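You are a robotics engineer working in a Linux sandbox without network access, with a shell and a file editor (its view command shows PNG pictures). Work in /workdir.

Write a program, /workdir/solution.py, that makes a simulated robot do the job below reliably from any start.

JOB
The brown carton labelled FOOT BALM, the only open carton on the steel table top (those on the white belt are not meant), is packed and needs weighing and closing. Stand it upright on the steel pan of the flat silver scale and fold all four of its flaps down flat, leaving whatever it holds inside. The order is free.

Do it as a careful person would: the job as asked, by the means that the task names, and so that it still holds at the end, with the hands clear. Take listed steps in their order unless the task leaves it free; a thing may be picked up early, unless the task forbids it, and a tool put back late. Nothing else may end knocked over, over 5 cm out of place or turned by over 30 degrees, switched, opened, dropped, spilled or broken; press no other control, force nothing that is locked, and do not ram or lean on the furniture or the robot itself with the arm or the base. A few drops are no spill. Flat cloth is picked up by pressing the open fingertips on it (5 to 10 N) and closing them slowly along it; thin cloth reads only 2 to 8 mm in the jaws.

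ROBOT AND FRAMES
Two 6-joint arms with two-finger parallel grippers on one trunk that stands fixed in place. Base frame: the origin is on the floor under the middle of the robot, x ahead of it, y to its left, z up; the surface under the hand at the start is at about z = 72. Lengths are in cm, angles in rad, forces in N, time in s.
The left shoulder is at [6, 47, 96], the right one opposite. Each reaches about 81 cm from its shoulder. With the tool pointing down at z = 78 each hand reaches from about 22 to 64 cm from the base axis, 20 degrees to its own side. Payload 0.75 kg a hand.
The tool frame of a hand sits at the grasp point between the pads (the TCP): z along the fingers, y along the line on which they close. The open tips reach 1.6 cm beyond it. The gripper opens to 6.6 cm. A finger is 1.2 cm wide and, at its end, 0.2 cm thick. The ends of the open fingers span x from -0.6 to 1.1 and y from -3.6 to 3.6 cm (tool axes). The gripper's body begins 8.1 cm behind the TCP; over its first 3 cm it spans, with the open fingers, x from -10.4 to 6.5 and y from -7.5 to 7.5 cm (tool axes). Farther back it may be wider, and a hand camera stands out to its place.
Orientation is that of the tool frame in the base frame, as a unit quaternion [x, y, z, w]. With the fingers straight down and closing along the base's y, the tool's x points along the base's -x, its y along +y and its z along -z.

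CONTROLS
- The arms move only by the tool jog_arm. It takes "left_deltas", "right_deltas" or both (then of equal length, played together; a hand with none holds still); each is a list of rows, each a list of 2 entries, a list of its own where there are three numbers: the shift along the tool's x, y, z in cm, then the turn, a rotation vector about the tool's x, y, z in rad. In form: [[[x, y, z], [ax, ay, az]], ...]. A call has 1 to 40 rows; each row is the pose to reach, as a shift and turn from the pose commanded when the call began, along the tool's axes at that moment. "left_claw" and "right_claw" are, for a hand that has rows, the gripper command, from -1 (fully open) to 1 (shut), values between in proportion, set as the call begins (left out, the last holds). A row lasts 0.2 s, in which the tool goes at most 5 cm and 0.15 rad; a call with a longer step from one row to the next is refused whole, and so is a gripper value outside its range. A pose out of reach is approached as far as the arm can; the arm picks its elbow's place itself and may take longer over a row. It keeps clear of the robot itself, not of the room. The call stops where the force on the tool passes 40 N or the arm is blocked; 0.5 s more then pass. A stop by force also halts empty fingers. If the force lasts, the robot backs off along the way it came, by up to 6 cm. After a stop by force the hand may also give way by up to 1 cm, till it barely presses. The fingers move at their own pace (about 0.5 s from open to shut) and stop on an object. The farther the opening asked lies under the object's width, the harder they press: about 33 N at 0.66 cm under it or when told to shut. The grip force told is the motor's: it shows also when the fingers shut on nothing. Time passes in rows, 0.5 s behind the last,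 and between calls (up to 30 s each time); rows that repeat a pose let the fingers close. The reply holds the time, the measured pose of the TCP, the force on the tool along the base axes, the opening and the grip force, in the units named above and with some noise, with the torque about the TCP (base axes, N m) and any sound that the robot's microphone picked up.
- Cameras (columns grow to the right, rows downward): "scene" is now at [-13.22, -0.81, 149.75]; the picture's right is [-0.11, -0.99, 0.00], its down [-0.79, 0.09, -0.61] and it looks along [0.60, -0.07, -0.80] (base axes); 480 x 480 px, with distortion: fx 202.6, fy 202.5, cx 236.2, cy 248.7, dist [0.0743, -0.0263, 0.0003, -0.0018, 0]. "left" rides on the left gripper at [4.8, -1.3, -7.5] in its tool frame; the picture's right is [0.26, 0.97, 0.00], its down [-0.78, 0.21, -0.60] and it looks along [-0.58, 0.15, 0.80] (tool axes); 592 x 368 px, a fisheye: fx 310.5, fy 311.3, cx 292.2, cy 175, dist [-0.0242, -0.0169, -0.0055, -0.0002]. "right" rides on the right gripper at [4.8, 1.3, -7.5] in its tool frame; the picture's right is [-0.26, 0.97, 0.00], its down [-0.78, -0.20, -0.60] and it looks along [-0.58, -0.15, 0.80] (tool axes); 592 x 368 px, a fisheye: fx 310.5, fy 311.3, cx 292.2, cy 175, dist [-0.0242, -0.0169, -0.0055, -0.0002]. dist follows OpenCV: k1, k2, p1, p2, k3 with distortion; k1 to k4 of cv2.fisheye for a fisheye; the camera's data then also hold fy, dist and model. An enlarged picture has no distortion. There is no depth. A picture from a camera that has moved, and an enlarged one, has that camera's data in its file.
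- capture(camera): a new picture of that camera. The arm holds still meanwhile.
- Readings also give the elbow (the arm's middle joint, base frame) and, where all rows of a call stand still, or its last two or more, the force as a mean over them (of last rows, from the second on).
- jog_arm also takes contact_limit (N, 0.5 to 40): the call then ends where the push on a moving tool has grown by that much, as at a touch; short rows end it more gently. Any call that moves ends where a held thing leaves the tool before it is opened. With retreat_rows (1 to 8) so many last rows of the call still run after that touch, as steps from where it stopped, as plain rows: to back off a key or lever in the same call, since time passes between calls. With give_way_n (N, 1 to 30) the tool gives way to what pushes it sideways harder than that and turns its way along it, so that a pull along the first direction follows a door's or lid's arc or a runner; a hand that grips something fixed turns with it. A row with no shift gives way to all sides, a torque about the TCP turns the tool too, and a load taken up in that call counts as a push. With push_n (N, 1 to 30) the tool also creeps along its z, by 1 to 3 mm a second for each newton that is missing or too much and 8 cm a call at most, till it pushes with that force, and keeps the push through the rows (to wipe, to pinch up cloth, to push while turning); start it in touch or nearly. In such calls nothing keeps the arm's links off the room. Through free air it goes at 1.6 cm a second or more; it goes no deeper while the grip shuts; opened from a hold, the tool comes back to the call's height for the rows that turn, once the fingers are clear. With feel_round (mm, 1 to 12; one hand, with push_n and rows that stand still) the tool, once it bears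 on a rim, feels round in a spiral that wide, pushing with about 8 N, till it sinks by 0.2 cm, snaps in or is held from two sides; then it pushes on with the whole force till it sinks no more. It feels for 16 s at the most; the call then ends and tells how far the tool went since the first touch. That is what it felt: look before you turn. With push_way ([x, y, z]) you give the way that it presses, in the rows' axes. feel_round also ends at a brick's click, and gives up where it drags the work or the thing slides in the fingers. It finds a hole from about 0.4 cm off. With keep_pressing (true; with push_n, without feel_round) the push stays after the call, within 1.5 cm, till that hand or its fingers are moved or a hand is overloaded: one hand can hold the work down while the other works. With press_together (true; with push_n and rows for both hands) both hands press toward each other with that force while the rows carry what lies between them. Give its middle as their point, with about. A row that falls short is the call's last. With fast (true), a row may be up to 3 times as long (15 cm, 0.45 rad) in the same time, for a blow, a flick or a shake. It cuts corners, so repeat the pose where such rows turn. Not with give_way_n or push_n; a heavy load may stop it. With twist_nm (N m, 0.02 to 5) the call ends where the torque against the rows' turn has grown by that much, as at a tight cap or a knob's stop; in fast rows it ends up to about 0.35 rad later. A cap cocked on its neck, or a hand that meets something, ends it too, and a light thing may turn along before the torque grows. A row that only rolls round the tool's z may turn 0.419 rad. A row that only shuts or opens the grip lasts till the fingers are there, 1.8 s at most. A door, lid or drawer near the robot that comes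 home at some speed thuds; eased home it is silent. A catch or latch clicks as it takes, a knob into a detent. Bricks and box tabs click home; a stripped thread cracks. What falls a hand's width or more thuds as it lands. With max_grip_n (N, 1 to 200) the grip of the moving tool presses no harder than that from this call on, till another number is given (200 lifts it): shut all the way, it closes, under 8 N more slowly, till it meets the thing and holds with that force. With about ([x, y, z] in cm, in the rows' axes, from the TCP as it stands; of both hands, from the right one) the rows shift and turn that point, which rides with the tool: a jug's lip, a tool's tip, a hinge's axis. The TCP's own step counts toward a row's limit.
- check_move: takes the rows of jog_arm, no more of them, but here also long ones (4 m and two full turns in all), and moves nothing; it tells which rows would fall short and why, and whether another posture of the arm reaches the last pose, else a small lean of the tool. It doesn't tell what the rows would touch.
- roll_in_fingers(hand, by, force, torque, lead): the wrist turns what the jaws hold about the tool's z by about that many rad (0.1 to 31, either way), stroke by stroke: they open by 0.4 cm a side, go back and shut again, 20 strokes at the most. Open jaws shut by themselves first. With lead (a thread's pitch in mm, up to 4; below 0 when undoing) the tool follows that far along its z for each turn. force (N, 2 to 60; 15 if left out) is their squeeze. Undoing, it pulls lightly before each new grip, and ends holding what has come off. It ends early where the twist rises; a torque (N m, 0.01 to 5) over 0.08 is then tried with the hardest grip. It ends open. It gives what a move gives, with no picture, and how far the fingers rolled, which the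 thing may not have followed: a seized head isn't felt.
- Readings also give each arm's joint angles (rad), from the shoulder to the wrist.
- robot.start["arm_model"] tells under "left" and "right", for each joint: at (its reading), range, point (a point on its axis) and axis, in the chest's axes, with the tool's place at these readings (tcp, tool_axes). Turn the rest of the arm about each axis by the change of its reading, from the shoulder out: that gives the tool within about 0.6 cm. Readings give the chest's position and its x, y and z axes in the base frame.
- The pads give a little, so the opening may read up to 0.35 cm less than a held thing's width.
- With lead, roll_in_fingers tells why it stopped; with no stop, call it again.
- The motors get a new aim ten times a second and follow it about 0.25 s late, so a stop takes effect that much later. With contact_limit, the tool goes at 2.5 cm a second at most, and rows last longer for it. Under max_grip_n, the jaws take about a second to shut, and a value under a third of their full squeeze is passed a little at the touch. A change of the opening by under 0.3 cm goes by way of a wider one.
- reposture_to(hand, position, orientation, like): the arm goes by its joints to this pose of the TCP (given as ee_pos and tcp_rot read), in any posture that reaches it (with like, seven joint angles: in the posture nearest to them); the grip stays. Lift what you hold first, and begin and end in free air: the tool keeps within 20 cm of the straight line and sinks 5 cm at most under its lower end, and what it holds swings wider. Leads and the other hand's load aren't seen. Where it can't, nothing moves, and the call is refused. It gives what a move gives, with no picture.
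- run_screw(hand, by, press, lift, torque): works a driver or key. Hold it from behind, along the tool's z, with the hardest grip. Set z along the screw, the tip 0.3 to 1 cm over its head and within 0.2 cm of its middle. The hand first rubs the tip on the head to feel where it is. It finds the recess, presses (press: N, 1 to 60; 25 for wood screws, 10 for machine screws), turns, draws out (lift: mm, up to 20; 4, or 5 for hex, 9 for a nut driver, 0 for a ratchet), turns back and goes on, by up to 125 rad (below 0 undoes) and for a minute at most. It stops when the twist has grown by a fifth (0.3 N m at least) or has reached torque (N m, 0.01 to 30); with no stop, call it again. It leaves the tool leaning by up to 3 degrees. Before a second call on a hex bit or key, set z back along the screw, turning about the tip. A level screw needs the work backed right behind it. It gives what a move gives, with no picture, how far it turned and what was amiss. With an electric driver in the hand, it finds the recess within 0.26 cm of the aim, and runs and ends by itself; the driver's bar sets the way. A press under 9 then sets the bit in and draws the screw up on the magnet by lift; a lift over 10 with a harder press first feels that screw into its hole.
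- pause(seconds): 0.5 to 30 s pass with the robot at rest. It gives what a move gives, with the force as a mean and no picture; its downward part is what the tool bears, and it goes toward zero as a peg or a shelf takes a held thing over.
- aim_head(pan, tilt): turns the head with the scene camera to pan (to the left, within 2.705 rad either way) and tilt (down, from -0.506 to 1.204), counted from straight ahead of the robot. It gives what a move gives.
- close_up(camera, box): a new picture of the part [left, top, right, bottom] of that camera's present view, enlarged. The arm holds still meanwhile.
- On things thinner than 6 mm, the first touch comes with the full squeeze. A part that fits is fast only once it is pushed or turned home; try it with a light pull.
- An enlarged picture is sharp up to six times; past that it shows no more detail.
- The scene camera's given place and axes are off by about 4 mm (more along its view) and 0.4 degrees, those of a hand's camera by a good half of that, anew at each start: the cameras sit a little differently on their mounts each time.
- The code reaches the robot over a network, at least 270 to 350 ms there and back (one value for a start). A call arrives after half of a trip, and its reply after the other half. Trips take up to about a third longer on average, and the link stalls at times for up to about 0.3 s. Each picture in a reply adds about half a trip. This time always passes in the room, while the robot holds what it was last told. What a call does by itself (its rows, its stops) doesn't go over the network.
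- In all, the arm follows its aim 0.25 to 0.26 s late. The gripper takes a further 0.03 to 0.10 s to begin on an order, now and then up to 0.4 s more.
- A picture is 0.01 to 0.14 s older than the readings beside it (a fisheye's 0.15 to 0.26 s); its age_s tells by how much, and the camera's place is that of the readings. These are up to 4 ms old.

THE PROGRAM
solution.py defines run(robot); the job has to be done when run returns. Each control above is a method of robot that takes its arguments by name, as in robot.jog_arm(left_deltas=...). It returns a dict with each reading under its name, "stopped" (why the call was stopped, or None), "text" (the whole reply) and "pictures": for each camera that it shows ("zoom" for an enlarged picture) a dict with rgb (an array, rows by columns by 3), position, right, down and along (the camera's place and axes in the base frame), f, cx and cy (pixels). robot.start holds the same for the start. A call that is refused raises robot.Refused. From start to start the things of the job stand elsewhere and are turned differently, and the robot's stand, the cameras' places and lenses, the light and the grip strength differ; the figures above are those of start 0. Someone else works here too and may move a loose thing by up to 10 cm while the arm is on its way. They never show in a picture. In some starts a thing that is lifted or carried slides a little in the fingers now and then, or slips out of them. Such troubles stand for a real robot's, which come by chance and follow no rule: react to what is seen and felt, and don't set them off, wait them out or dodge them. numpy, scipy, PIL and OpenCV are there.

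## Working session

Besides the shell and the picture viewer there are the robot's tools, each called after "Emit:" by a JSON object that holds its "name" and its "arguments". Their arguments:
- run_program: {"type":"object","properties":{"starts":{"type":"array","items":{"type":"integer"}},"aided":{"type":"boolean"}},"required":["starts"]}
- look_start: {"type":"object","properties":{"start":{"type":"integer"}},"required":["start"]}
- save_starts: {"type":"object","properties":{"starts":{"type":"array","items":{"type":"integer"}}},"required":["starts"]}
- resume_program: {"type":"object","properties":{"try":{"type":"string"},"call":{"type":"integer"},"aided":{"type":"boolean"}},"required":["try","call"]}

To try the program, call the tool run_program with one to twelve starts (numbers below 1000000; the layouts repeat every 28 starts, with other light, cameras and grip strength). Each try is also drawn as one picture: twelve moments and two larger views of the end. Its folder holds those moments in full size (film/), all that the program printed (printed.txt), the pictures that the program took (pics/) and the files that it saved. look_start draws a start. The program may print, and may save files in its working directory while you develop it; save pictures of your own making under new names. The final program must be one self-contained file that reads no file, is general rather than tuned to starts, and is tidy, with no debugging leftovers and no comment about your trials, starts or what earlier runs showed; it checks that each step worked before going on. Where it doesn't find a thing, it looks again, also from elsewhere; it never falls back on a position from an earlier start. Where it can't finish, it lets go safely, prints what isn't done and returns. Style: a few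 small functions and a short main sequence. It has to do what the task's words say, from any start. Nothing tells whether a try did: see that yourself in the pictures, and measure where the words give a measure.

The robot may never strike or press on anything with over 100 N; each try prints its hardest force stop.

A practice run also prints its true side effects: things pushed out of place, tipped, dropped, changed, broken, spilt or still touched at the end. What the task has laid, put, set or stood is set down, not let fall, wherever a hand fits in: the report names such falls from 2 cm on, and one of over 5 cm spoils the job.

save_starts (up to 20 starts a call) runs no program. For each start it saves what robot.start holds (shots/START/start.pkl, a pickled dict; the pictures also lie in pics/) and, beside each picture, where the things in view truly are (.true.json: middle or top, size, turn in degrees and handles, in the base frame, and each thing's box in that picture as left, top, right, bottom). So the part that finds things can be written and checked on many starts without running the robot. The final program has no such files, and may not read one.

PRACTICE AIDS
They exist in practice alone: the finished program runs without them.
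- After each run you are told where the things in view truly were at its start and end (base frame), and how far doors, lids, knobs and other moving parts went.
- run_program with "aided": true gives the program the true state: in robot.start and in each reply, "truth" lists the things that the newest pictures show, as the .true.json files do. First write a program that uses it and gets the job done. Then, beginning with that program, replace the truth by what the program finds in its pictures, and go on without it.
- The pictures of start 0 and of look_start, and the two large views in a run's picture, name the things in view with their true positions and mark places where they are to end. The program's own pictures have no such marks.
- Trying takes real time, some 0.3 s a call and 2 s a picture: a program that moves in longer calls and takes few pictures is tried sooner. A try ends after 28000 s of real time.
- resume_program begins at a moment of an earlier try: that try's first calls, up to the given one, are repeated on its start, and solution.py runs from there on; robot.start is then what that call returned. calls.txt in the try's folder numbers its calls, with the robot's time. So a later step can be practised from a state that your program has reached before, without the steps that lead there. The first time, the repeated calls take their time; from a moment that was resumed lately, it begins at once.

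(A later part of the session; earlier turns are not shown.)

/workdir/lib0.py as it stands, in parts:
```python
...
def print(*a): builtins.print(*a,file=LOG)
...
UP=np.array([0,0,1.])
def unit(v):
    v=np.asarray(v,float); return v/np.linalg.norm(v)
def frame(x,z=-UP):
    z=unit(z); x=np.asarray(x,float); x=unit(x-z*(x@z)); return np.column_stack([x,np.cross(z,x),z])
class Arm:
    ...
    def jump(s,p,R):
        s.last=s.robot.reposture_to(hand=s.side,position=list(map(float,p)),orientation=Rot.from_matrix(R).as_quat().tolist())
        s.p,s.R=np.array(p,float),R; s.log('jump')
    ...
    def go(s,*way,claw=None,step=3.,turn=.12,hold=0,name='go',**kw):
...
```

```bash
cd /workdir && grep -c MOVED runs/006*/log.txt runs/005*/printed.txt | tr '\n' ' '; echo; grep -h " press " runs/006*/log.txt | cut -c1-230 | sed 's/rerr.*F/F/; s/open.*stop s/s/' | head -5;  grep -E "TRUTH (start|over|lifted|set|free)" runs/006_start10/log.txt | cut -c1-100; grep -h "stop s" runs/006*/log.txt | grep -v -E "deep|press| set " | cut -c1-300
cat > kin.py <<'E'
import numpy as np, pickle, glob
from scipy.spatial.transform import Rotation as Rot
np.set_printoptions(precision=2, suppress=True, linewidth=200)
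J=[0,1,3,4,5,6]
def fk(m,q):
    R=np.eye(3);t=np.array([0,0,96.]);cols=[]
    for j in J:
        ax,pt=np.array(m['axis'][j]),np.array(m['point'][j]); ax=ax/np.linalg.norm(ax)
        cols.append((R@ax,R@pt+t))
        Q=Rot.from_rotvec(ax*(q[j]-m['at'][j])).as_matrix()
        t=t+R@(pt-Q@pt);R=R@Q
    p=R@np.array(m['tcp'])+t
    return p,R@np.array(m['tool_axes']).T,np.array([[*np.cross(a,p-o),*a] for a,o in cols]).T
def ik(m,q,p,R,n=8):
    q=np.array(q,float)
    for _ in range(n):
        p0,R0,Jc=fk(m,q)
        q[J]+=np.clip(np.linalg.solve(Jc,np.r_[p-p0,Rot.from_matrix(R@R0.T).as_rotvec()]),-.3,.3)
    return q
if __name__=='__main__':
  for run in sorted(glob.glob('runs/006*'))[:1]:
    M,REC=pickle.load(open(run+'/rec.pkl','rb'))
    for r in REC:
        k=r['side'];m=M[k];a=r['after']
        if a['stopped']: continue
        q=np.array(a[k+'_joint angles']); p,R,_=fk(m,q)
        qm=ik(m,q,np.array(a[k+'_ee_pos']),Rot.from_quat(a[k+'_tcp_rot']).as_matrix())
        qc=ik(m,q,*r['path'][-1]); qp=ik(m,q,*r['path'][max(0,len(r['path'])-4)])
        print(k[0],r['name'].ljust(6),'fk',np.round(np.linalg.norm(p-a[k+'_ee_pos']),2),'dq',((qc-qp)[J]*1000).round(),'lag',((qc-qm)[J]*1000).round(), 'r %.0f'%np.hypot(p[0]-6,abs(p[1]-(47 if k=='left' else -47))))
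E
python3 kin.py
```

```text
runs/006_start10/log.txt:0 runs/006_start11/log.txt:0 runs/006_start12/log.txt:0 runs/006_start7/log.txt:0 runs/006_start8/log.txt:0 runs/006_start9/log.txt:0 runs/005_start0/printed.txt:0 runs/005_start1/printed.txt:0 runs/005_start3/printed.txt:0 runs/005_start4/printed.txt:0 runs/005_start5/printed.txt:0 runs/005_start6/printed.txt:0 
[151.4] right press cmd [ 47.59 -17.2   86.84] err [ 0.17 -2.21  0.4 ] F [3.3, 1.5, 3.6] stopped in row 5 (right hand): the force on the tool changed by as much as was asked; the command
[161.8] right press cmd [ 42.81 -17.14  86.84] err [-0.26  0.11  1.27] F [-4.1, -4.4, -3.8] stopped in row 5 (right hand): the force on the tool changed by as much as was asked; the c
[81.7] right press cmd [ 37.2  -21.79  86.84] err [-0.22  0.09  0.87] F [-2.6, -1.2, -2.3] stopped in row 5 (right hand): the force on the tool changed by as much as was asked; the co
[92.0] right press cmd [ 42.1  -22.    86.84] err [ 0.23 -0.06  0.56] F [6.7, 4.2, 4.7] open 0.0 gf 16.4 stop None []
[121.2] right press cmd [ 42.19 -21.57  86.84] err [ 0.02 -0.09  0.08] F [8.0, 5.5, 5.6] open 0.0 gf 23.6 stop None []
TRUTH start [41.1, 19.7, 77.7] yaw -46.0 tilt 0 foot [72.0, 83.3] [0.0, -7.0, -10.0, -4.0] pan [44.8
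TRUTH over [41.1, 19.7, 77.7] yaw -46.0 tilt 0 foot [72.0, 83.3] [0.0, -7.0, -10.0, -4.0] pan [44.8,
TRUTH lifted [40.8, 20.4, 81.9] yaw -47.0 tilt 2 foot [75.7, 88.0] [0.0, -7.0, -9.0, -4.1] pan [44.8
TRUTH set [33.0, 4.4, 77.9] yaw 178.0 tilt 2 foot [72.0, 83.8] [0.0, -7.0, -4.8, -4.1] pan [44.8, -1
TRUTH free [33.0, 4.5, 77.7] yaw 178.0 tilt 0 foot [72.0, 83.3] [0.0, -7.0, -1.8, -3.1] pan [44.8, -
TRUTH over [33.0, 4.5, 77.7] yaw 178.0 tilt 0 foot [72.0, 83.3] [0.0, -7.0, -1.8, -3.1] pan [44.8, -
TRUTH lifted [32.7, 5.2, 81.3] yaw 178.0 tilt 2 foot [75.2, 87.4] [0.0, -7.0, -2.1, -4.7] pan [44.8,
TRUTH set [44.8, -15.9, 80.7] yaw 91.0 tilt 6 foot [73.9, 87.5] [-0.0, -6.9, -2.1, -4.7] pan [44.8, 
TRUTH free [45.0, -15.5, 79.5] yaw 91.0 tilt 0 foot [73.8, 85.1] [1.0, -8.2, -2.9, -4.0] pan [44.8, 
TRUTH over [45.0, -15.5, 79.5] yaw 91.0 tilt 0 foot [73.8, 85.1] [1.0, -8.2, -2.9, -4.0] pan [44.8, 
TRUTH lifted [44.5, -16.4, 83.6] yaw 90.0 tilt 2 foot [77.5, 89.8] [1.0, -8.2, -2.9, 0.9] pan [44.8,
TRUTH set [44.9, -17.2, 82.0] yaw 90.0 tilt 4 foot [75.8, 88.2] [1.0, -8.2, -2.8, 1.2] pan [44.8, -1
TRUTH free [45.2, -17.2, 79.5] yaw 90.0 tilt 0 foot [73.8, 85.1] [1.4, -8.6, -3.9, 2.1] pan [44.8, -
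l over   fk 0.08 dq [  85.  226. -206.   -0.  -20. -114.] lag [  3.   4. -28.  -1.   2.  -2.] r 43
l down   fk 0.02 dq [   0.   76.   70.    0. -146.    0.] lag [  3.  -7.   6.  -4. -11.   4.] r 44
l shut   fk 0.04 dq [0. 0. 0. 0. 0. 0.] lag [ 1. -0.  1. -3. -7. -7.] r 44
l lift   fk 0.07 dq [ -0. -42. -34.  -0.  76.   0.] lag [ -1. -29. -12.  -3.  -4.  -3.] r 43
l lift2  fk 0.02 dq [-0. -2. -2. -0.  3.  0.] lag [ -0. -29. -12.  -3.  -3.  -3.] r 43
l carry  fk 0.04 dq [ 80. -77. 119.  -2. -49.  80.] lag [  4. -28.   6.   2. -17.   3.] r 39
l carry  fk 0.04 dq [  16.   -5.   16.   -0.  -11. -218.] lag [ -0. -29.   3.   3. -16. -12.] r 38
l carry  fk 0.04 dq [ -10.   10.  -16.   -0.    6. -244.] lag [ -4.   6.  -9.   3. -10. -10.] r 39
l carry  fk 0.05 dq [ -12.   51.  -74.    0.   22. -247.] lag [ -3.   7. -10.   4.  -6.  -7.] r 45
l lower  fk 0.05 dq [ -0.  28.  17.  -0. -45.   0.] lag [ -3.   8.   7.   4. -23.  -7.] r 45
l set    fk 0.08 dq [ -0.  16.   7.  -0. -23.   0.] lag [ -3.  12.  11.   5. -22. -10.] r 45
l open   fk 0.04 dq [0. 0. 0. 0. 0. 0.] lag [ -2.  12.   5.   4. -11.  -3.] r 45
l up     fk 0.08 dq [   0.  -35. -141.    0.  177.   -0.] lag [  0. -28. -10.   4.  -2.  -0.] r 45
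l park   fk 0.03 dq [-170.  -68.   25.    0.   43.  279.] lag [ -6. -14.  19.  -6. -12.   4.] r 23
r over   fk 0.04 dq [  35.  154. -194.    0.   40. -261.] lag [  7. -11.  -6.  -8.  -9.  -2.] r 51
r down   fk 0.07 dq [   0.   56.   82.   -0. -138.    0.] lag [ 1. -8. -0. -8. -4.  2.] r 52
r shut   fk 0.05 dq [0. 0. 0. 0. 0. 0.] lag [ 1.  0. -0.  0. -0.  1.] r 52
r lift   fk 0.08 dq [  0. -30. -42.  -0.  72.   1.] lag [  1. -38. -13.  -0.  -0.   4.] r 51
r lift2  fk 0.07 dq [  0.  -8. -15.  -0.  22.   0.] lag [  1. -41. -11.  -0.   1.   3.] r 51
r carry  fk 0.04 dq [-13.  20. -41.  -8.   7. -12.] lag [ -3. -18. -16.  -2.  -2.  -3.] r 52
r carry  fk 0.01 dq [-33. -65. 128.  -0. -62. 187.] lag [ -2. -33.  -3.   0.   2.   6.] r 47
r carry  fk 0.04 dq [-37. -39.  60.   0. -21. 184.] lag [ -5. -34.   7.  -5.  -5.   4.] r 45
r carry  fk 0.04 dq [-45.  -7.  17.   0. -10. 175.] lag [  0. -37.   7.  -8.  -5.   9.] r 44
r lower  fk 0.06 dq [  0.  26.  22.  -0. -48.   0.] lag [-1.  0.  9. -5. -7.  4.] r 44
r open   fk 0.03 dq [0. 0. 0. 0. 0. 0.] lag [ 0. -0.  0.  0. -0.  0.] r 44
r up     fk 0.07 dq [   0.  -41. -143.   -0.  184.    1.] lag [  2. -20. -16.   1.   8.   3.] r 44
r over   fk 0.04 dq [  26.   51.   59.   -4. -108.   14.] lag [ 6. 18.  2. -0.  0.  3.] r 45
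r down   fk 0.04 dq [   0.   67.   80.   -0. -148.    0.] lag [ 2. 19.  5. -0. -4. -1.] r 45
r deep   fk 0.03 dq [ -3.  27.   7.  -0. -35.  -3.] lag [-2. 20.  4. -0. -2. -5.] r 45
r shut   fk 0.04 dq [0. 0. 0. 0. 0. 0.] lag [-3. 18.  7.  2. -5. -7.] r 45
r lift   fk 0.01 dq [ -0. -39. -37.   0.  76.  -0.] lag [ -1. -38.  -8.  -4.  -0.  -5.] r 44
r lift2  fk 0.09 dq [ -0. -17. -22.   0.  39.  -0.] lag [  1. -37.  -8.  -4.  -1.  -4.] r 44
r carry  fk 0.06 dq [ 3. -4.  8.  0. -4.  3.] lag [  3. -35.   1.  -4.  -6.  -1.] r 44
r carry  fk 0.02 dq [ -7.  -6.  21.  -0. -15.  -3.] lag [ -2. -39.  13.  -4. -10.  -1.] r 44
r carry  fk 0.07 dq [ -8.  -8.  19.  -0. -11.  -3.] lag [ -1. -39.  15.  -3. -15.   1.] r 44
r carry  fk 0.05 dq [-8. -9. 17. -0. -8. -3.] lag [ -1. -34.   6.  -5.  -6.   4.] r 44
r lower  fk 0.08 dq [  0.  24.  24.  -0. -48.   0.] lag [  2.   0.   7.  -4. -10.   4.] r 44
r set    fk 0.07 dq [  0.  14.  11.  -0. -25.   0.] lag [ 2. 11.  6. -5. -7.  4.] r 44
r open   fk 0.05 dq [0. 0. 0. 0. 0. 0.] lag [ 2. 11.  3. -5. -4.  5.] r 44
r up     fk 0.09 dq [  -0.  -39. -139.    0.  178.   -0.] lag [  5. -27.  -9.  -3.   4.   3.] r 44
r over   fk 0.05 dq [-251.   -3.    5.   -0.   -2. -251.] lag [  6. -24.   7. -11.  -4.   5.] r 43
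r arc    fk 0.04 dq [ 19.  43.   2.  -0. -45.  19.] lag [  6.  15.  -8. -13.  -2.   9.] r 46
r creep  fk 0.05 dq [  0.  12.  11.  -0. -23.   0.] lag [ 4. 14.  9. -9. -6.  5.] r 47
r creep  fk 0.01 dq [  0.  10.   8.  -0. -18.   0.] lag [ 4. 15.  7. -9. -5.  5.] r 47
r creep  fk 0.1 dq [ 0.  4.  3. -0. -8.  0.] lag [ 4. 17.  5. -9. -5.  5.] r 47
r up     fk 0.06 dq [  -0.  -61. -160.    0.  221.   -0.] lag [  3. -26. -17.  -7.   8.   1.] r 46
r over   fk 0.03 dq [ 142.  434. -795.    0.  373.  142.] lag [ 29.  12. -24.  -2.  12.  29.] r 56
r arc    fk 0.04 dq [-11.  -5.  66.  -0. -62. -11.] lag [ 28.  22. -82.  -4.  34.  26.] r 51
r creep  fk 0.03 dq [ 0.  3.  5. -0. -9.  0.] lag [ 31.  26. -81.  -4.  33.  29.] r 51
r creep  fk 0.02 dq [ 0.  2.  3. -0. -6.  0.] lag [ 31.  28. -77.  -4.  29.  30.] r 51
r creep  fk 0.03 dq [ 0.  3.  3. -0. -6.  0.] lag [ 30.  32. -77.  -3.  31.  28.] r 51
r creep  fk 0.02 dq [ 0.  2.  3. -0. -5.  0.] lag [ 30.  35. -79.  -3.  30.  28.] r 51
r creep  fk 0.04 dq [ 0.  1.  1. -0. -2.  0.] lag [ 30.  36. -79.  -3.  29.  28.] r 51
r up     fk 0.03 dq [  -0.  -34. -220.    0.  254.   -0.] lag [  34.   33. -107.   -3.   37.   31.] r 51
r over   fk 0.02 dq [ -45.   93. -216.    0.   99.  383.] lag [ 33.  15. -30.  -6.  16.  35.] r 57
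r arc    fk 0.05 dq [ 10. -10.  82.   0. -73.  10.] lag [ 41.  15. -64.  -7.  24.  43.] r 50
r up     fk 0.04 dq [   0.  -48. -191.   -0.  239.    1.] lag [  1. -16. -30.  -2.  21.   2.] r 50
r over   fk 0.08 dq [ 162. -210.  319.   -4. -115.  151.] lag [ -2. -17.  -2.   1.   9.  -4.] r 42
r arc    fk 0.04 dq [-13.  48. -10.  -0. -38. -13.] lag [ -8.  27. -24.   1.  11.  -9.] r 47
r up     fk 0.05 dq [   0.  -58. -161.   -0.  218.    0.] lag [  3. -31.   0.   4.  -9.   0.] r 47
r park   fk 0.06 dq [-308. -236.  113.   -1.  128. -303.] lag [ -6.  -6.  22.  -4. -17.  -8.] r 22
```

```bash
cd /workdir && cat > fitk.py <<'E'
from kin import *
for run in sorted(glob.glob('runs/006*')):
  M,REC=pickle.load(open(run+'/rec.pkl','rb'))
  for k in('left','right'):
    m=M[k];D=[];prev=None;TAU=[]
    for r in REC:
        if r['side']!=k: continue
        a=r['after']
        q=np.array(a[k+'_joint angles']); p,R,Jc=fk(m,q)
        Jm=Jc.copy();Jm[:3]/=100
        tau=-Jm.T@np.r_[a[k+'_ft_force'],a[k+'_wrist_torque']]*-1
        far=max(np.linalg.norm(pp-20*RR[:,2]-[6,47 if k=='left' else -47,96]) for pp,RR in r['path'])>59
        if a['stopped'] or far: prev=None; continue
        qm=ik(m,q,np.array(a[k+'_ee_pos']),Rot.from_quat(a[k+'_tcp_rot']).as_matrix())
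        qc=ik(m,q,*r['path'][-1]); lag=(qc-qm)[J]; dq=(qc-ik(m,q,*r['path'][max(0,len(r['path'])-3)]))[J]
        if prev is not None and np.linalg.norm(r['path'][0][0]-r['path'][-1][0])<12: D.append((lag-prev[0],tau-prev[1]))
        prev=lag,tau
        if r['name'] in('over','down','up','park','arc','creep'): TAU.append((dq,tau,0))
        if r['name'] in('lift','carry','lower'): TAU.append((dq,tau,1))
    if len(D)<3: continue
    A=np.array([d[0] for d in D]);B=np.array([d[1] for d in D])
    K=(B*B).sum(0)/(A*B).sum(0)
    dq=np.array([t[0] for t in TAU]);ta=np.array([t[1] for t in TAU]);ld=np.array([t[2] for t in TAU])
    f=lambda j,s,l:np.median(ta[(dq[:,j]*s>.008)&(ld==l),j]) if ((dq[:,j]*s>.008)&(ld==l)).any() else np.nan
    print(run[-7:],k[0],'K',K.round(),'res',(1000*(A-B/K).std(0)).round(1))
    print('     free+',np.array([f(j,1,0) for j in range(6)]),'free-',np.array([f(j,-1,0) for j in range(6)]),'load+',np.array([f(j,1,1) for j in (1,2,4)]),'load-',np.array([f(j,-1,1) for j in (1,2,4)]))
E
python3 fitk.py
```

```text
start10 l K [-495. -620. -382. -244.  338.  -81.] res [ 2.4 14.1  7.3  1.9  6.1  5.8]
     free+ [-0.33 -0.85 -2.69   nan -1.63 -0.02] free- [0.14 1.24 2.47  nan 1.42 0.  ] load+ [ 0.88 -4.04  1.17] load- [ 3.    5.49 -1.38]
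start10 r K [ -573.  -251.  -536.  -457. -3421.   -68.] res [ 2.6 13.   6.   1.9  4.1  3.2]
     free+ [-0.29 -2.63 -2.99   nan -0.22 -0.02] free- [ 0.2   3.72  2.4    nan -0.31  0.02] load+ [-0.91 -4.95 -0.33] load- [ 1.41  3.49 -4.01]
start11 r K [ 488. -301. -437. -173.  735.  -23.] res [ 2.  18.   3.7  1.3  3.8  2.4]
     free+ [-0.27 -0.04 -4.85   nan  0.1  -0.02] free- [ 0.19  2.95  2.9    nan -0.6   0.03] load+ [ 1.72 -4.42  2.73] load- [ 1.37  6.19 -3.26]
start12 l K [-179. -377. -583.  111.  920.   -9.] res [ 0.7 21.1  3.8  1.5  3.1  2.3]
     free+ [  nan   nan -4.16   nan -1.57 -0.02] free- [0.39 1.82 2.18  nan  nan  nan] load+ [ 0.84 -4.4   1.62] load- [ 2.    5.04 -3.93]
start12 r K [-761. -194. -586. 3703. 1430.  -28.] res [ 1.1 17.1  5.9  1.9  6.4  3. ]
     free+ [-0.22 -1.23 -4.95   nan -0.45 -0.03] free- [ 0.09  3.01  1.97   nan -0.7   0.05] load+ [ 1.16 -4.53  1.86] load- [ 1.4   5.46 -3.2 ]
_start7 l K [-213. -544. -525. -323.  774.  -23.] res [ 2.4 14.2  5.8  2.5  6.   3.3]
     free+ [-0.42 -1.07 -3.45   nan -1.51   nan] free- [0.2  1.9  3.37  nan 1.19 0.03] load+ [ 2.69 -3.01  1.39] load- [ 2.91  6.62 -1.72]
_start7 r K [-472. -302. -447. 1007. 2418. 2472.] res [ 1.6 13.2  4.9  2.1  6.6  3.4]
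     free+ [-0.    0.37 -4.62   nan -0.05  0.01] free- [ 0.06  3.07  2.38   nan -0.78  0.02] load+ [-0.63 -4.56  0.06] load- [ 1.24  3.98 -3.46]
_start8 r K [-584. -157. -486. -145. 4150. 2763.] res [ 1.8 10.1  5.1  1.9  5.2  2.9]
     free+ [-0.46 -2.12 -4.11   nan -0.47 -0.  ] free- [ 0.01  2.86  2.12   nan -0.17  0.05] load+ [-0.82 -4.11 -0.58] load- [ 1.62  2.57 -2.91]
_start9 r K [-2125.  -219.  -521.  -106.   763.   -35.] res [ 1.9 11.3  6.5  2.3  5.4  2.4]
     free+ [-0.25 -2.11 -4.49   nan -0.13  0.  ] free- [ 0.05  3.21  2.73   nan -0.42  0.02] load+ [-1.53 -4.29 -0.14] load- [ 3.78  3.65 -2.86]
```

```bash
cd /workdir && cat > e3.py <<'E'
def run(robot):
    for side,sg in(('left',-1),('right',1)):
        a=Arm(robot,side); a.jump([30,-45*sg,106],frame([-1,0,0]))
    for side,sg in(('left',-1),('right',1)):
        a=Arm(robot,side)
        S=np.array([6,-47*sg,0]); e=unit([1,sg*.9,0]); t=np.cross(UP,e)
        a.jump(S+e*35+UP*98,frame([-1,0,0]))
        for r in (35,50):
            c=S+e*r+UP*96
            a.go(c,name='to')
            for d,n in((UP,'z'),(e,'r'),(t,'t')):
                a.go(c+d*3,step=1,name=n+'+'); a.go(c-d*3,step=1,name=n+'-'); a.go(c,step=1,name=n+'+')
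            a.go(hold=10,name='wait')
        a.jump([30,-45*sg,106],frame([-1,0,0]))
E
cat lib0.py e3.py > solution.py
```

```text
(no output)
```

Emit:
{"name": "run_program", "arguments": {"starts": [0,1]}}

```text
start 0: the program ran to its end; ended at 88 s after 50 calls; force stops 0; side effects: none; picture: runs/007_start0/film.png
truly, at the start (base frame, cm): cardboard carton middle [42.2, 19.6, 77.7], turned 159.0 degrees; check scale pan top [39.8, -27.0, 73.8], turned -90.0 degrees; left carton flap middle [50.9, 16.2, 86.5], turned to 0.0 degrees (shut 90.0, open 0.0); right carton flap middle [33.1, 23.1, 86.5], turned to -7.0 degrees (shut 90.0, open 0.0); front carton flap middle [44.9, 26.6, 86.8], turned to -10.0 degrees (shut 90.0, open 0.0); back carton flap middle [39.6, 12.9, 86.8], turned to -4.0 degrees (shut 90.0, open 0.0); foot balm tube middle [42.2, 16.3, 73.6], turned 69.0 degrees; tube cap middle [49.6, 20.1, 74.5], turned -111.0 degrees; foot balm tube middle [42.2, 22.9, 73.6], turned -111.0 degrees; check scale middle [38.0, -27.0, 72.9], turned -90.0 degrees; taped carton middle [70.0, -5.0, 77.8], turned -95.0 degrees; tube cap middle [48.8, 57.9, 75.5], turned 90.0 degrees; tube cap middle [56.2, -27.6, 74.0], turned -89.0 degrees; check scale tare button middle [28.1, -34.1, 73.9], slid to -0.0 (shut 0.0, open 0.2); body cream tube middle [62.4, -21.0, 73.0], turned -87.0 degrees; hand cream tube middle [56.7, 57.9, 75.3], turned 90.0 degrees
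truly, at the end (base frame, cm): cardboard carton middle [42.2, 19.6, 77.7], turned 159.0 degrees; check scale pan top [39.8, -27.0, 73.8], turned -90.0 degrees; left carton flap middle [50.9, 16.2, 86.5], turned to 0.0 degrees (shut 90.0, open 0.0); right carton flap middle [33.1, 23.1, 86.5], turned to -7.0 degrees (shut 90.0, open 0.0); front carton flap middle [44.9, 26.6, 86.8], turned to -10.0 degrees (shut 90.0, open 0.0); back carton flap middle [39.6, 12.9, 86.8], turned to -4.0 degrees (shut 90.0, open 0.0); check scale tare button middle [28.1, -34.1, 73.9], slid to -0.0 (shut 0.0, open 0.2); tube cap middle [48.8, 57.9, 75.5], turned 90.0 degrees; check scale middle [38.0, -27.0, 72.9], turned -90.0 degrees; rubber stamp middle [42.0, -68.0, 75.9], turned -85.0 degrees; carton belt button middle [58.0, -59.5, 79.1], slid to -0.0 (shut 0.0, open 0.4); foot balm tube middle [42.2, 22.9, 73.6], turned -111.0 degrees; hand cream tube middle [56.7, 57.9, 75.3], turned 90.0 degrees; tube cap middle [48.9, 68.1, 75.5], turned 90.0 degrees; lot card middle [28.5, -71.0, 72.1], turned -90.0 degrees; tray belt button middle [58.0, -65.5, 79.1], slid to -0.0 (shut 0.0, open 0.4)
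truly, parts that move: left carton flap turns from 90 (shut) to 0 (open) degrees: 0 at the start, 0 to 0 on the way, 0 at the end; right carton flap turns from 90 (shut) to 0 (open) degrees: -7 at the start, -7 to -7 on the way, -7 at the end; front carton flap turns from 90 (shut) to 0 (open) degrees: -10 at the start, -10 to -10 on the way, -10 at the end; back carton flap turns from 90 (shut) to 0 (open) degrees: -4 at the start, -4 to -4 on the way, -4 at the end; check scale tare button slides from 0 (shut) to 2 (open) mm: -0 at the start, -0 to -0 on the way, -0 at the end; carton belt button slides from 0 (shut) to 4 (open) mm: -0 at the start, -0 to -0 on the way, -0 at the end; tray belt button slides from 0 (shut) to 4 (open) mm: -0 at the start, -0 to -0 on the way, -0 at the end

start 1: the program ran to its end; ended at 85 s after 50 calls; force stops 0; side effects: none; picture: runs/007_start1/film.png
truly, at the start (base frame, cm): cardboard carton middle [47.4, 16.4, 77.7], turned 51.0 degrees; check scale pan top [44.8, -22.0, 73.8], turned -90.0 degrees; left carton flap middle [41.6, 9.1, 86.5], turned to 0.0 degrees (shut 90.0, open 0.0); right carton flap middle [53.5, 24.0, 86.5], turned to -7.0 degrees (shut 90.0, open 0.0); front carton flap middle [53.3, 11.7, 86.8], turned to -10.0 degrees (shut 90.0, open 0.0); back carton flap middle [41.8, 20.9, 86.8], turned to -4.0 degrees (shut 90.0, open 0.0); tube cap middle [45.6, 9.2, 74.5], turned 141.0 degrees; check scale middle [43.0, -22.0, 72.9], turned -90.0 degrees; check scale tare button middle [33.1, -29.1, 73.9], slid to -0.0 (shut 0.0, open 0.2); foot balm tube middle [50.6, 15.4, 73.6], turned 141.0 degrees; tube cap middle [49.2, 23.6, 74.5], turned -39.0 degrees; tube cap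 middle [61.2, -22.6, 74.0], turned -89.0 degrees; body cream tube middle [67.4, -16.0, 73.0], turned -87.0 degrees
truly, at the end (base frame, cm): cardboard carton middle [47.4, 16.4, 77.7], turned 51.0 degrees; check scale pan top [44.8, -22.0, 73.8], turned -90.0 degrees; left carton flap middle [41.6, 9.1, 86.5], turned to 0.0 degrees (shut 90.0, open 0.0); right carton flap middle [53.5, 24.0, 86.5], turned to -7.0 degrees (shut 90.0, open 0.0); front carton flap middle [53.3, 11.7, 86.8], turned to -10.0 degrees (shut 90.0, open 0.0); back carton flap middle [41.8, 20.9, 86.8], turned to -4.0 degrees (shut 90.0, open 0.0); check scale tare button middle [33.1, -29.1, 73.9], slid to -0.0 (shut 0.0, open 0.2); rubber stamp middle [47.0, -63.0, 75.9], turned -85.0 degrees; lot card middle [33.5, -66.0, 72.1], turned -90.0 degrees; check scale middle [43.0, -22.0, 72.9], turned -90.0 degrees; tube cap middle [53.8, 62.9, 75.5], turned 90.0 degrees; carton belt button middle [63.0, -54.5, 79.1], slid to -0.0 (shut 0.0, open 0.4); tray belt button middle [63.0, -60.5, 79.1], slid to -0.0 (shut 0.0, open 0.4)
truly, parts that move: left carton flap turns from 90 (shut) to 0 (open) degrees: 0 at the start, 0 to 0 on the way, 0 at the end; right carton flap turns from 90 (shut) to 0 (open) degrees: -7 at the start, -7 to -7 on the way, -7 at the end; front carton flap turns from 90 (shut) to 0 (open) degrees: -10 at the start, -10 to -10 on the way, -10 at the end; back carton flap turns from 90 (shut) to 0 (open) degrees: -4 at the start, -4 to -4 on the way, -4 at the end; check scale tare button slides from 0 (shut) to 2 (open) mm: -0 at the start, -0 to -0 on the way, -0 at the end; carton belt button slides from 0 (shut) to 4 (open) mm: -0 at the start, -0 to -0 on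 the way, -0 at the end; tray belt button slides from 0 (shut) to 4 (open) mm: -0 at the start, -0 to -0 on the way, -0 at the end
```

```bash
cd /workdir && cat > fitk2.py <<'E'
from kin import *
for run in sorted(glob.glob('runs/007*')):
    M,REC=pickle.load(open(run+'/rec.pkl','rb'))
    for r in REC[:44]:
        k=r['side'];m=M[k];a=r['after']
        if run.endswith('1') and k=='left': continue
        if r['name'] in('t+',) : continue
        q=np.array(a[k+'_joint angles']); p,R,Jc=fk(m,q)
        Jm=Jc.copy();Jm[:3]/=100
        tau=Jm.T@np.r_[a[k+'_ft_force'],a[k+'_wrist_torque']]
        qm=ik(m,q,np.array(a[k+'_ee_pos']),Rot.from_quat(a[k+'_tcp_rot']).as_matrix())
        qc=ik(m,q,*r['path'][-1]); qp=ik(m,q,*r['path'][0])
        print(k[0],r['name'].ljust(4),'dq',((qc-qp)[J]*1000).round().astype(int)[[0,1,2,4]],'lag',((qc-qm)[J]*1000).round().astype(int),'tau',tau.round(1)[[0,1,2,4]],'dz %.2f'%(a[k+'_ee_pos'][2]-r['path'][-1][0][2]))
E
python3 fitk2.py
```

```text
l to   dq [  0  20  46 -65] lag [ 0  1  5  3 -9  1] tau [-0.5 -1.9 -2.2 -0.1] dz 0.18
l z+   dq [  0 -28 -70  98] lag [  0 -29 -17   2   9   0] tau [-0.1  2.9  3.2  0.1] dz -1.50
l z-   dq [   0   65  131 -196] lag [ 1 -2  0  2  1  2] tau [ 0.2 -2.5 -2.8 -0.2] dz -0.07
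l z+   dq [  0 -37 -61  98] lag [  1 -34 -18   1   8   0] tau [ 0.4  3.2  2.7 -0.3] dz -1.69
l r+   dq [   0   93 -120   26] lag [  0  -2 -18   2  10   0] tau [-0.1  1.2  5.4  2.7] dz -0.57
l r-   dq [   0 -187  231  -44] lag [ -1 -33   3   3  -2  -2] tau [ 0.2 -0.2 -4.9 -2.7] dz -0.99
l r+   dq [   0   94 -111   17] lag [  0   2 -17   2   6  -1] tau [-0.3  1.4  5.4  2.5] dz -0.42
l t-   dq [171   0   0   0] lag [  3  -2 -12   3   3   4] tau [-0.2  0.5  2.8  1.5] dz -0.42
l wait dq [0 0 0 0] lag [-3 -6 -7  2  3 -4] tau [ 0.  -0.   1.8  1.1] dz -0.39
l to   dq [   0  499 -734  234] lag [  0   3 -26   1   9   0] tau [0.3 2.5 6.6 4.1] dz -0.61
l z+   dq [  0  -7 -89  96] lag [ -1 -10 -13   2   5  -1] tau [-0.2  3.2  6.5  3.9] dz -0.89
l z-   dq [   0   24  161 -185] lag [ 0 -4  3  0 -5  0] tau [-0.5 -3.2 -2.7 -0.4] dz -0.10
l z+   dq [  0 -17 -72  89] lag [ -1 -18 -21   1  11  -1] tau [0.  3.  5.2 2.7] dz -1.52
l r+   dq [   0  132 -227   95] lag [ -1  -3 -20   2   8  -1] tau [-0.1  3.   7.3  5.2] dz -0.78
l r-   dq [   0 -244  410 -166] lag [ -1 -45   0   3  -2  -2] tau [-0.  -1.1 -6.6 -4.4] dz -2.14
l r+   dq [   0  112 -184   71] lag [ -1  -1 -22   1   8  -1] tau [-0.5  2.4  6.8  4.3] dz -0.67
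l t-   dq [120   0   0   0] lag [  1  -3 -16   3   5   3] tau [0.2 2.5 6.6 4.1] dz -0.64
l wait dq [0 0 0 0] lag [  0  -7 -10   1   4   0] tau [ 0.7 -0.1  1.2  1.1] dz -0.68
r to   dq [  0  20  46 -65] lag [  2  -3   7   3 -10   5] tau [-0.1 -2.  -2.8 -0.5] dz 0.11
r z+   dq [  0 -28 -70  98] lag [ -1 -31 -17   1   6   3] tau [-0.3  2.5  3.2  0.5] dz -1.54
r z-   dq [   0   65  132 -197] lag [ 0 -2  4  2 -6  3] tau [-0.  -2.  -2.4 -0.3] dz 0.03
r z+   dq [  0 -37 -61  98] lag [ -1 -31 -15   3   1   2] tau [0.5 3.3 3.4 0.2] dz -1.49
r r+   dq [   0   93 -120   26] lag [  0  -1 -20   1   4   4] tau [0.1 1.4 5.5 2.7] dz -0.60
r r-   dq [   0 -187  231  -44] lag [ -2 -30   8   2  -9   2] tau [ 0.4 -0.6 -5.  -2.7] dz -0.74
r r+   dq [   0   94 -111   18] lag [ -1   2 -17   1   1   3] tau [0.3 1.4 5.2 2.4] dz -0.41
r t-   dq [-171    0    0    0] lag [ -1  -1 -14  -1   1   1] tau [0.1 1.  3.9 2. ] dz -0.44
r wait dq [0 0 0 0] lag [ 2 -6 -8  1  0  8] tau [-0.3 -0.   2.3  1.6] dz -0.43
r to   dq [   0  500 -734  234] lag [  1  -5 -14   1  -1   7] tau [0.3 1.6 5.7 3.9] dz -0.67
r z+   dq [  0  -7 -89  96] lag [  0 -16 -12   2   0   4] tau [-0.6  2.8  5.8  3.5] dz -1.15
r z-   dq [   0   24  161 -185] lag [-1 -8  7  0 -7  3] tau [-0.2 -3.6 -3.4 -0.9] dz -0.22
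r z+   dq [  0 -17 -72  89] lag [ -1 -24 -24   1   7   3] tau [-0.3  3.5  4.5  1.9] dz -1.92
r r+   dq [   0  132 -227   95] lag [  0  -4 -20   0   3   6] tau [-0.3  3.4  7.4  5.2] dz -0.82
r r-   dq [   0 -244  411 -166] lag [  0 -46  11   0 -11   4] tau [-0.3 -0.7 -6.2 -4.3] dz -1.82
r r+   dq [   0  112 -184   71] lag [  0  -4 -17   1   1   3] tau [-0.1  2.6  6.8  4.3] dz -0.71
r t-   dq [-120    0    0    0] lag [ -4  -6 -14  -1   0  -4] tau [0.3 1.9 5.7 3.9] dz -0.70
r wait dq [0 0 0 0] lag [  2 -13   0   1  -6   8] tau [-0.4  2.   5.3  3.4] dz -0.67
r to   dq [  0  20  46 -65] lag [  2  -1   9   0 -10   4] tau [-0.2 -1.9 -1.9  0. ] dz 0.20
r z+   dq [  0 -28 -70  98] lag [  1 -30 -15   1   1   3] tau [-0.1  3.   2.5 -0.4] dz -1.48
r z-   dq [   0   65  131 -196] lag [ 1  0  4  0 -6  3] tau [-0.1 -2.  -2.3 -0.2] dz 0.10
r z+   dq [  0 -37 -61  98] lag [  2 -35 -16   0   6   4] tau [ 0.2  3.2  2.5 -0.4] dz -1.66
r r+   dq [   0   93 -120   26] lag [  1  -2 -14  -1   3   4] tau [-0.2  1.4  5.2  2.5] dz -0.47
r r-   dq [   0 -187  231  -44] lag [  2 -33   4   0  -4   4] tau [-0.3 -0.1 -4.5 -2.5] dz -0.94
r r+   dq [   0   94 -111   17] lag [  1  -1 -16   1   6   3] tau [0.1 1.3 5.2 2.4] dz -0.48
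r t-   dq [-171    0    0    0] lag [ -6  -2 -13   0   2  -4] tau [0.2 1.1 4.1 1.7] dz -0.44
r wait dq [0 0 0 0] lag [ 4 -6 -7  1  2  5] tau [-0.  -0.2  0.9  0.7] dz -0.43
r to   dq [   0  500 -734  234] lag [  2   8 -38   1  16   4] tau [0.2 2.3 6.  3.7] dz -0.74
r z+   dq [  0  -7 -89  96] lag [  2  -9 -23   0   8   4] tau [-0.3  2.9  6.1  3.6] dz -1.14
r z-   dq [   0   24  161 -185] lag [ 1 -5  3  0 -7  3] tau [-0.5 -3.3 -3.1 -0.7] dz -0.15
r z+   dq [  0 -17 -72  89] lag [  1 -21 -17   0   5   3] tau [-0.4  3.6  5.1  2.3] dz -1.54
r r+   dq [   0  132 -227   95] lag [  0  -4 -15   1   2   2] tau [-0.1  3.5  7.3  5. ] dz -0.68
r r-   dq [   0 -244  410 -166] lag [  1 -49   9   0  -8   3] tau [ 0.  -1.  -6.4 -4.3] dz -2.04
r r+   dq [   0  112 -184   71] lag [  1  -3 -21  -1   8   4] tau [-0.2  2.5  6.6  4.2] dz -0.76
r t-   dq [-120    0    0    0] lag [ -4  -6 -14   0   4  -4] tau [0.2 2.5 6.3 3.9] dz -0.71
r wait dq [0 0 0 0] lag [ 3 -9 -7 -1  1  5] tau [-0.5  0.5  3.2  2.3] dz -0.67
```

```bash
cd /workdir && cat > topv.py <<'E'
import pickle,glob,cv2,numpy as np
ims=[]
for f in sorted(glob.glob('runs/00[56]*/d01_scale.pkl')):
    d=pickle.load(open(f,'rb'));c=d['pic'];T={t['name']:t for t in d['truth']}
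    s=np.array(T['check scale']['centre'])
    X,Y=np.meshgrid(s[0]+np.arange(20,-20,-.1),s[1]+np.arange(20,-20,-.1),indexing='ij')
    P=np.stack([X,Y,X*0+73.8],-1)-c['position'];z=P@c['along']
    im=cv2.remap(c['rgb'][:,:,::-1],(c['cx']+c['f']*(P@c['right'])/z).astype('f4'),(c['cy']+c['f']*(P@c['down'])/z).astype('f4'),cv2.INTER_CUBIC)
    for a in(-1,1):
        for b in(-1,1): cv2.drawMarker(im,(200+110*a,200+130*b),(0,0,255),0,8)
    ims.append(im)
cv2.imwrite('v/a.png',np.vstack([np.hstack(ims[k:k+4]) for k in range(0,12,4)]))
E
python3 topv.py
```

```text
Traceback (most recent call last):
  File "/workdir/topv.py", line 5, in <module>
    s=np.array(T['check scale']['centre'])
               ~^^^^^^^^^^^^^^^
KeyError: 'check scale'
```

View /workdir/v/a.png

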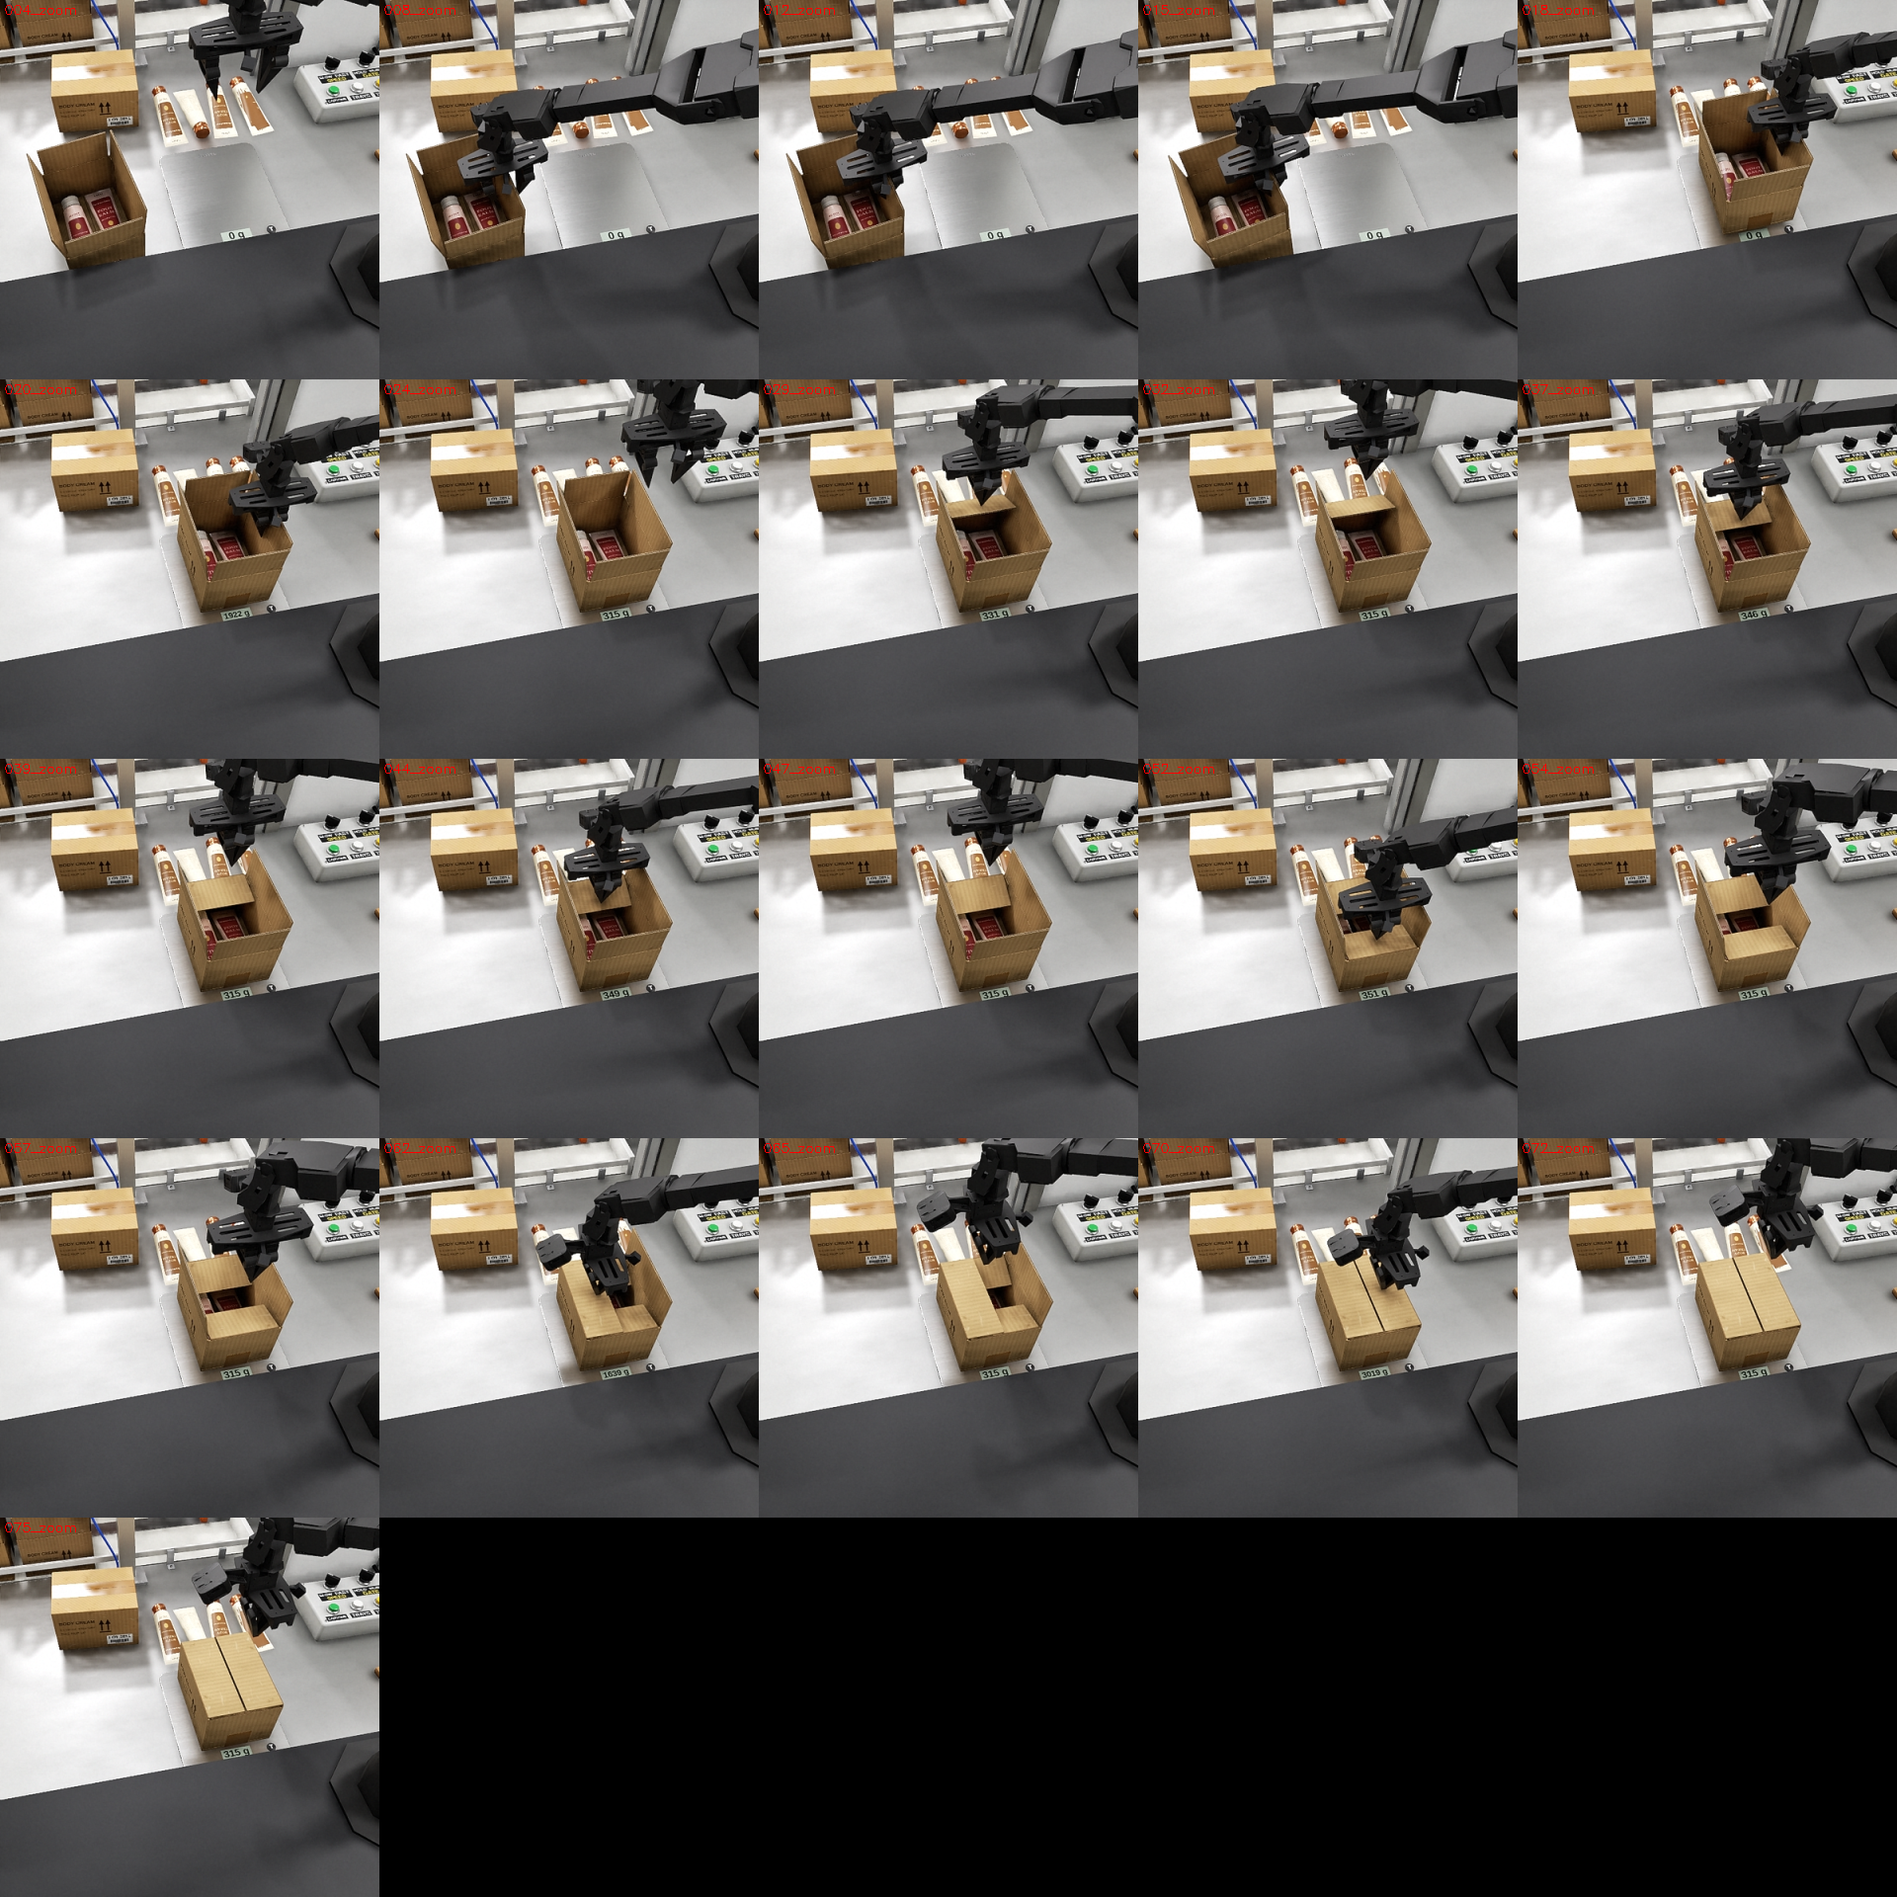

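```bash
cd /workdir && sed -i "s/s=np.array(T\['check scale'\]\['centre'\])/s=np.array([t for t in json.load(open('shots\/%s\/pics\/000_scene.true.json'%f.split('start')[1].split('\/')[0]))['things'] if t['name']=='check scale'][0]['centre'])/; s/import pickle/import json,pickle/; s/v\/a.png/v\/b.png/" topv.py && python3 topv.py
```

```text
(no output)
```

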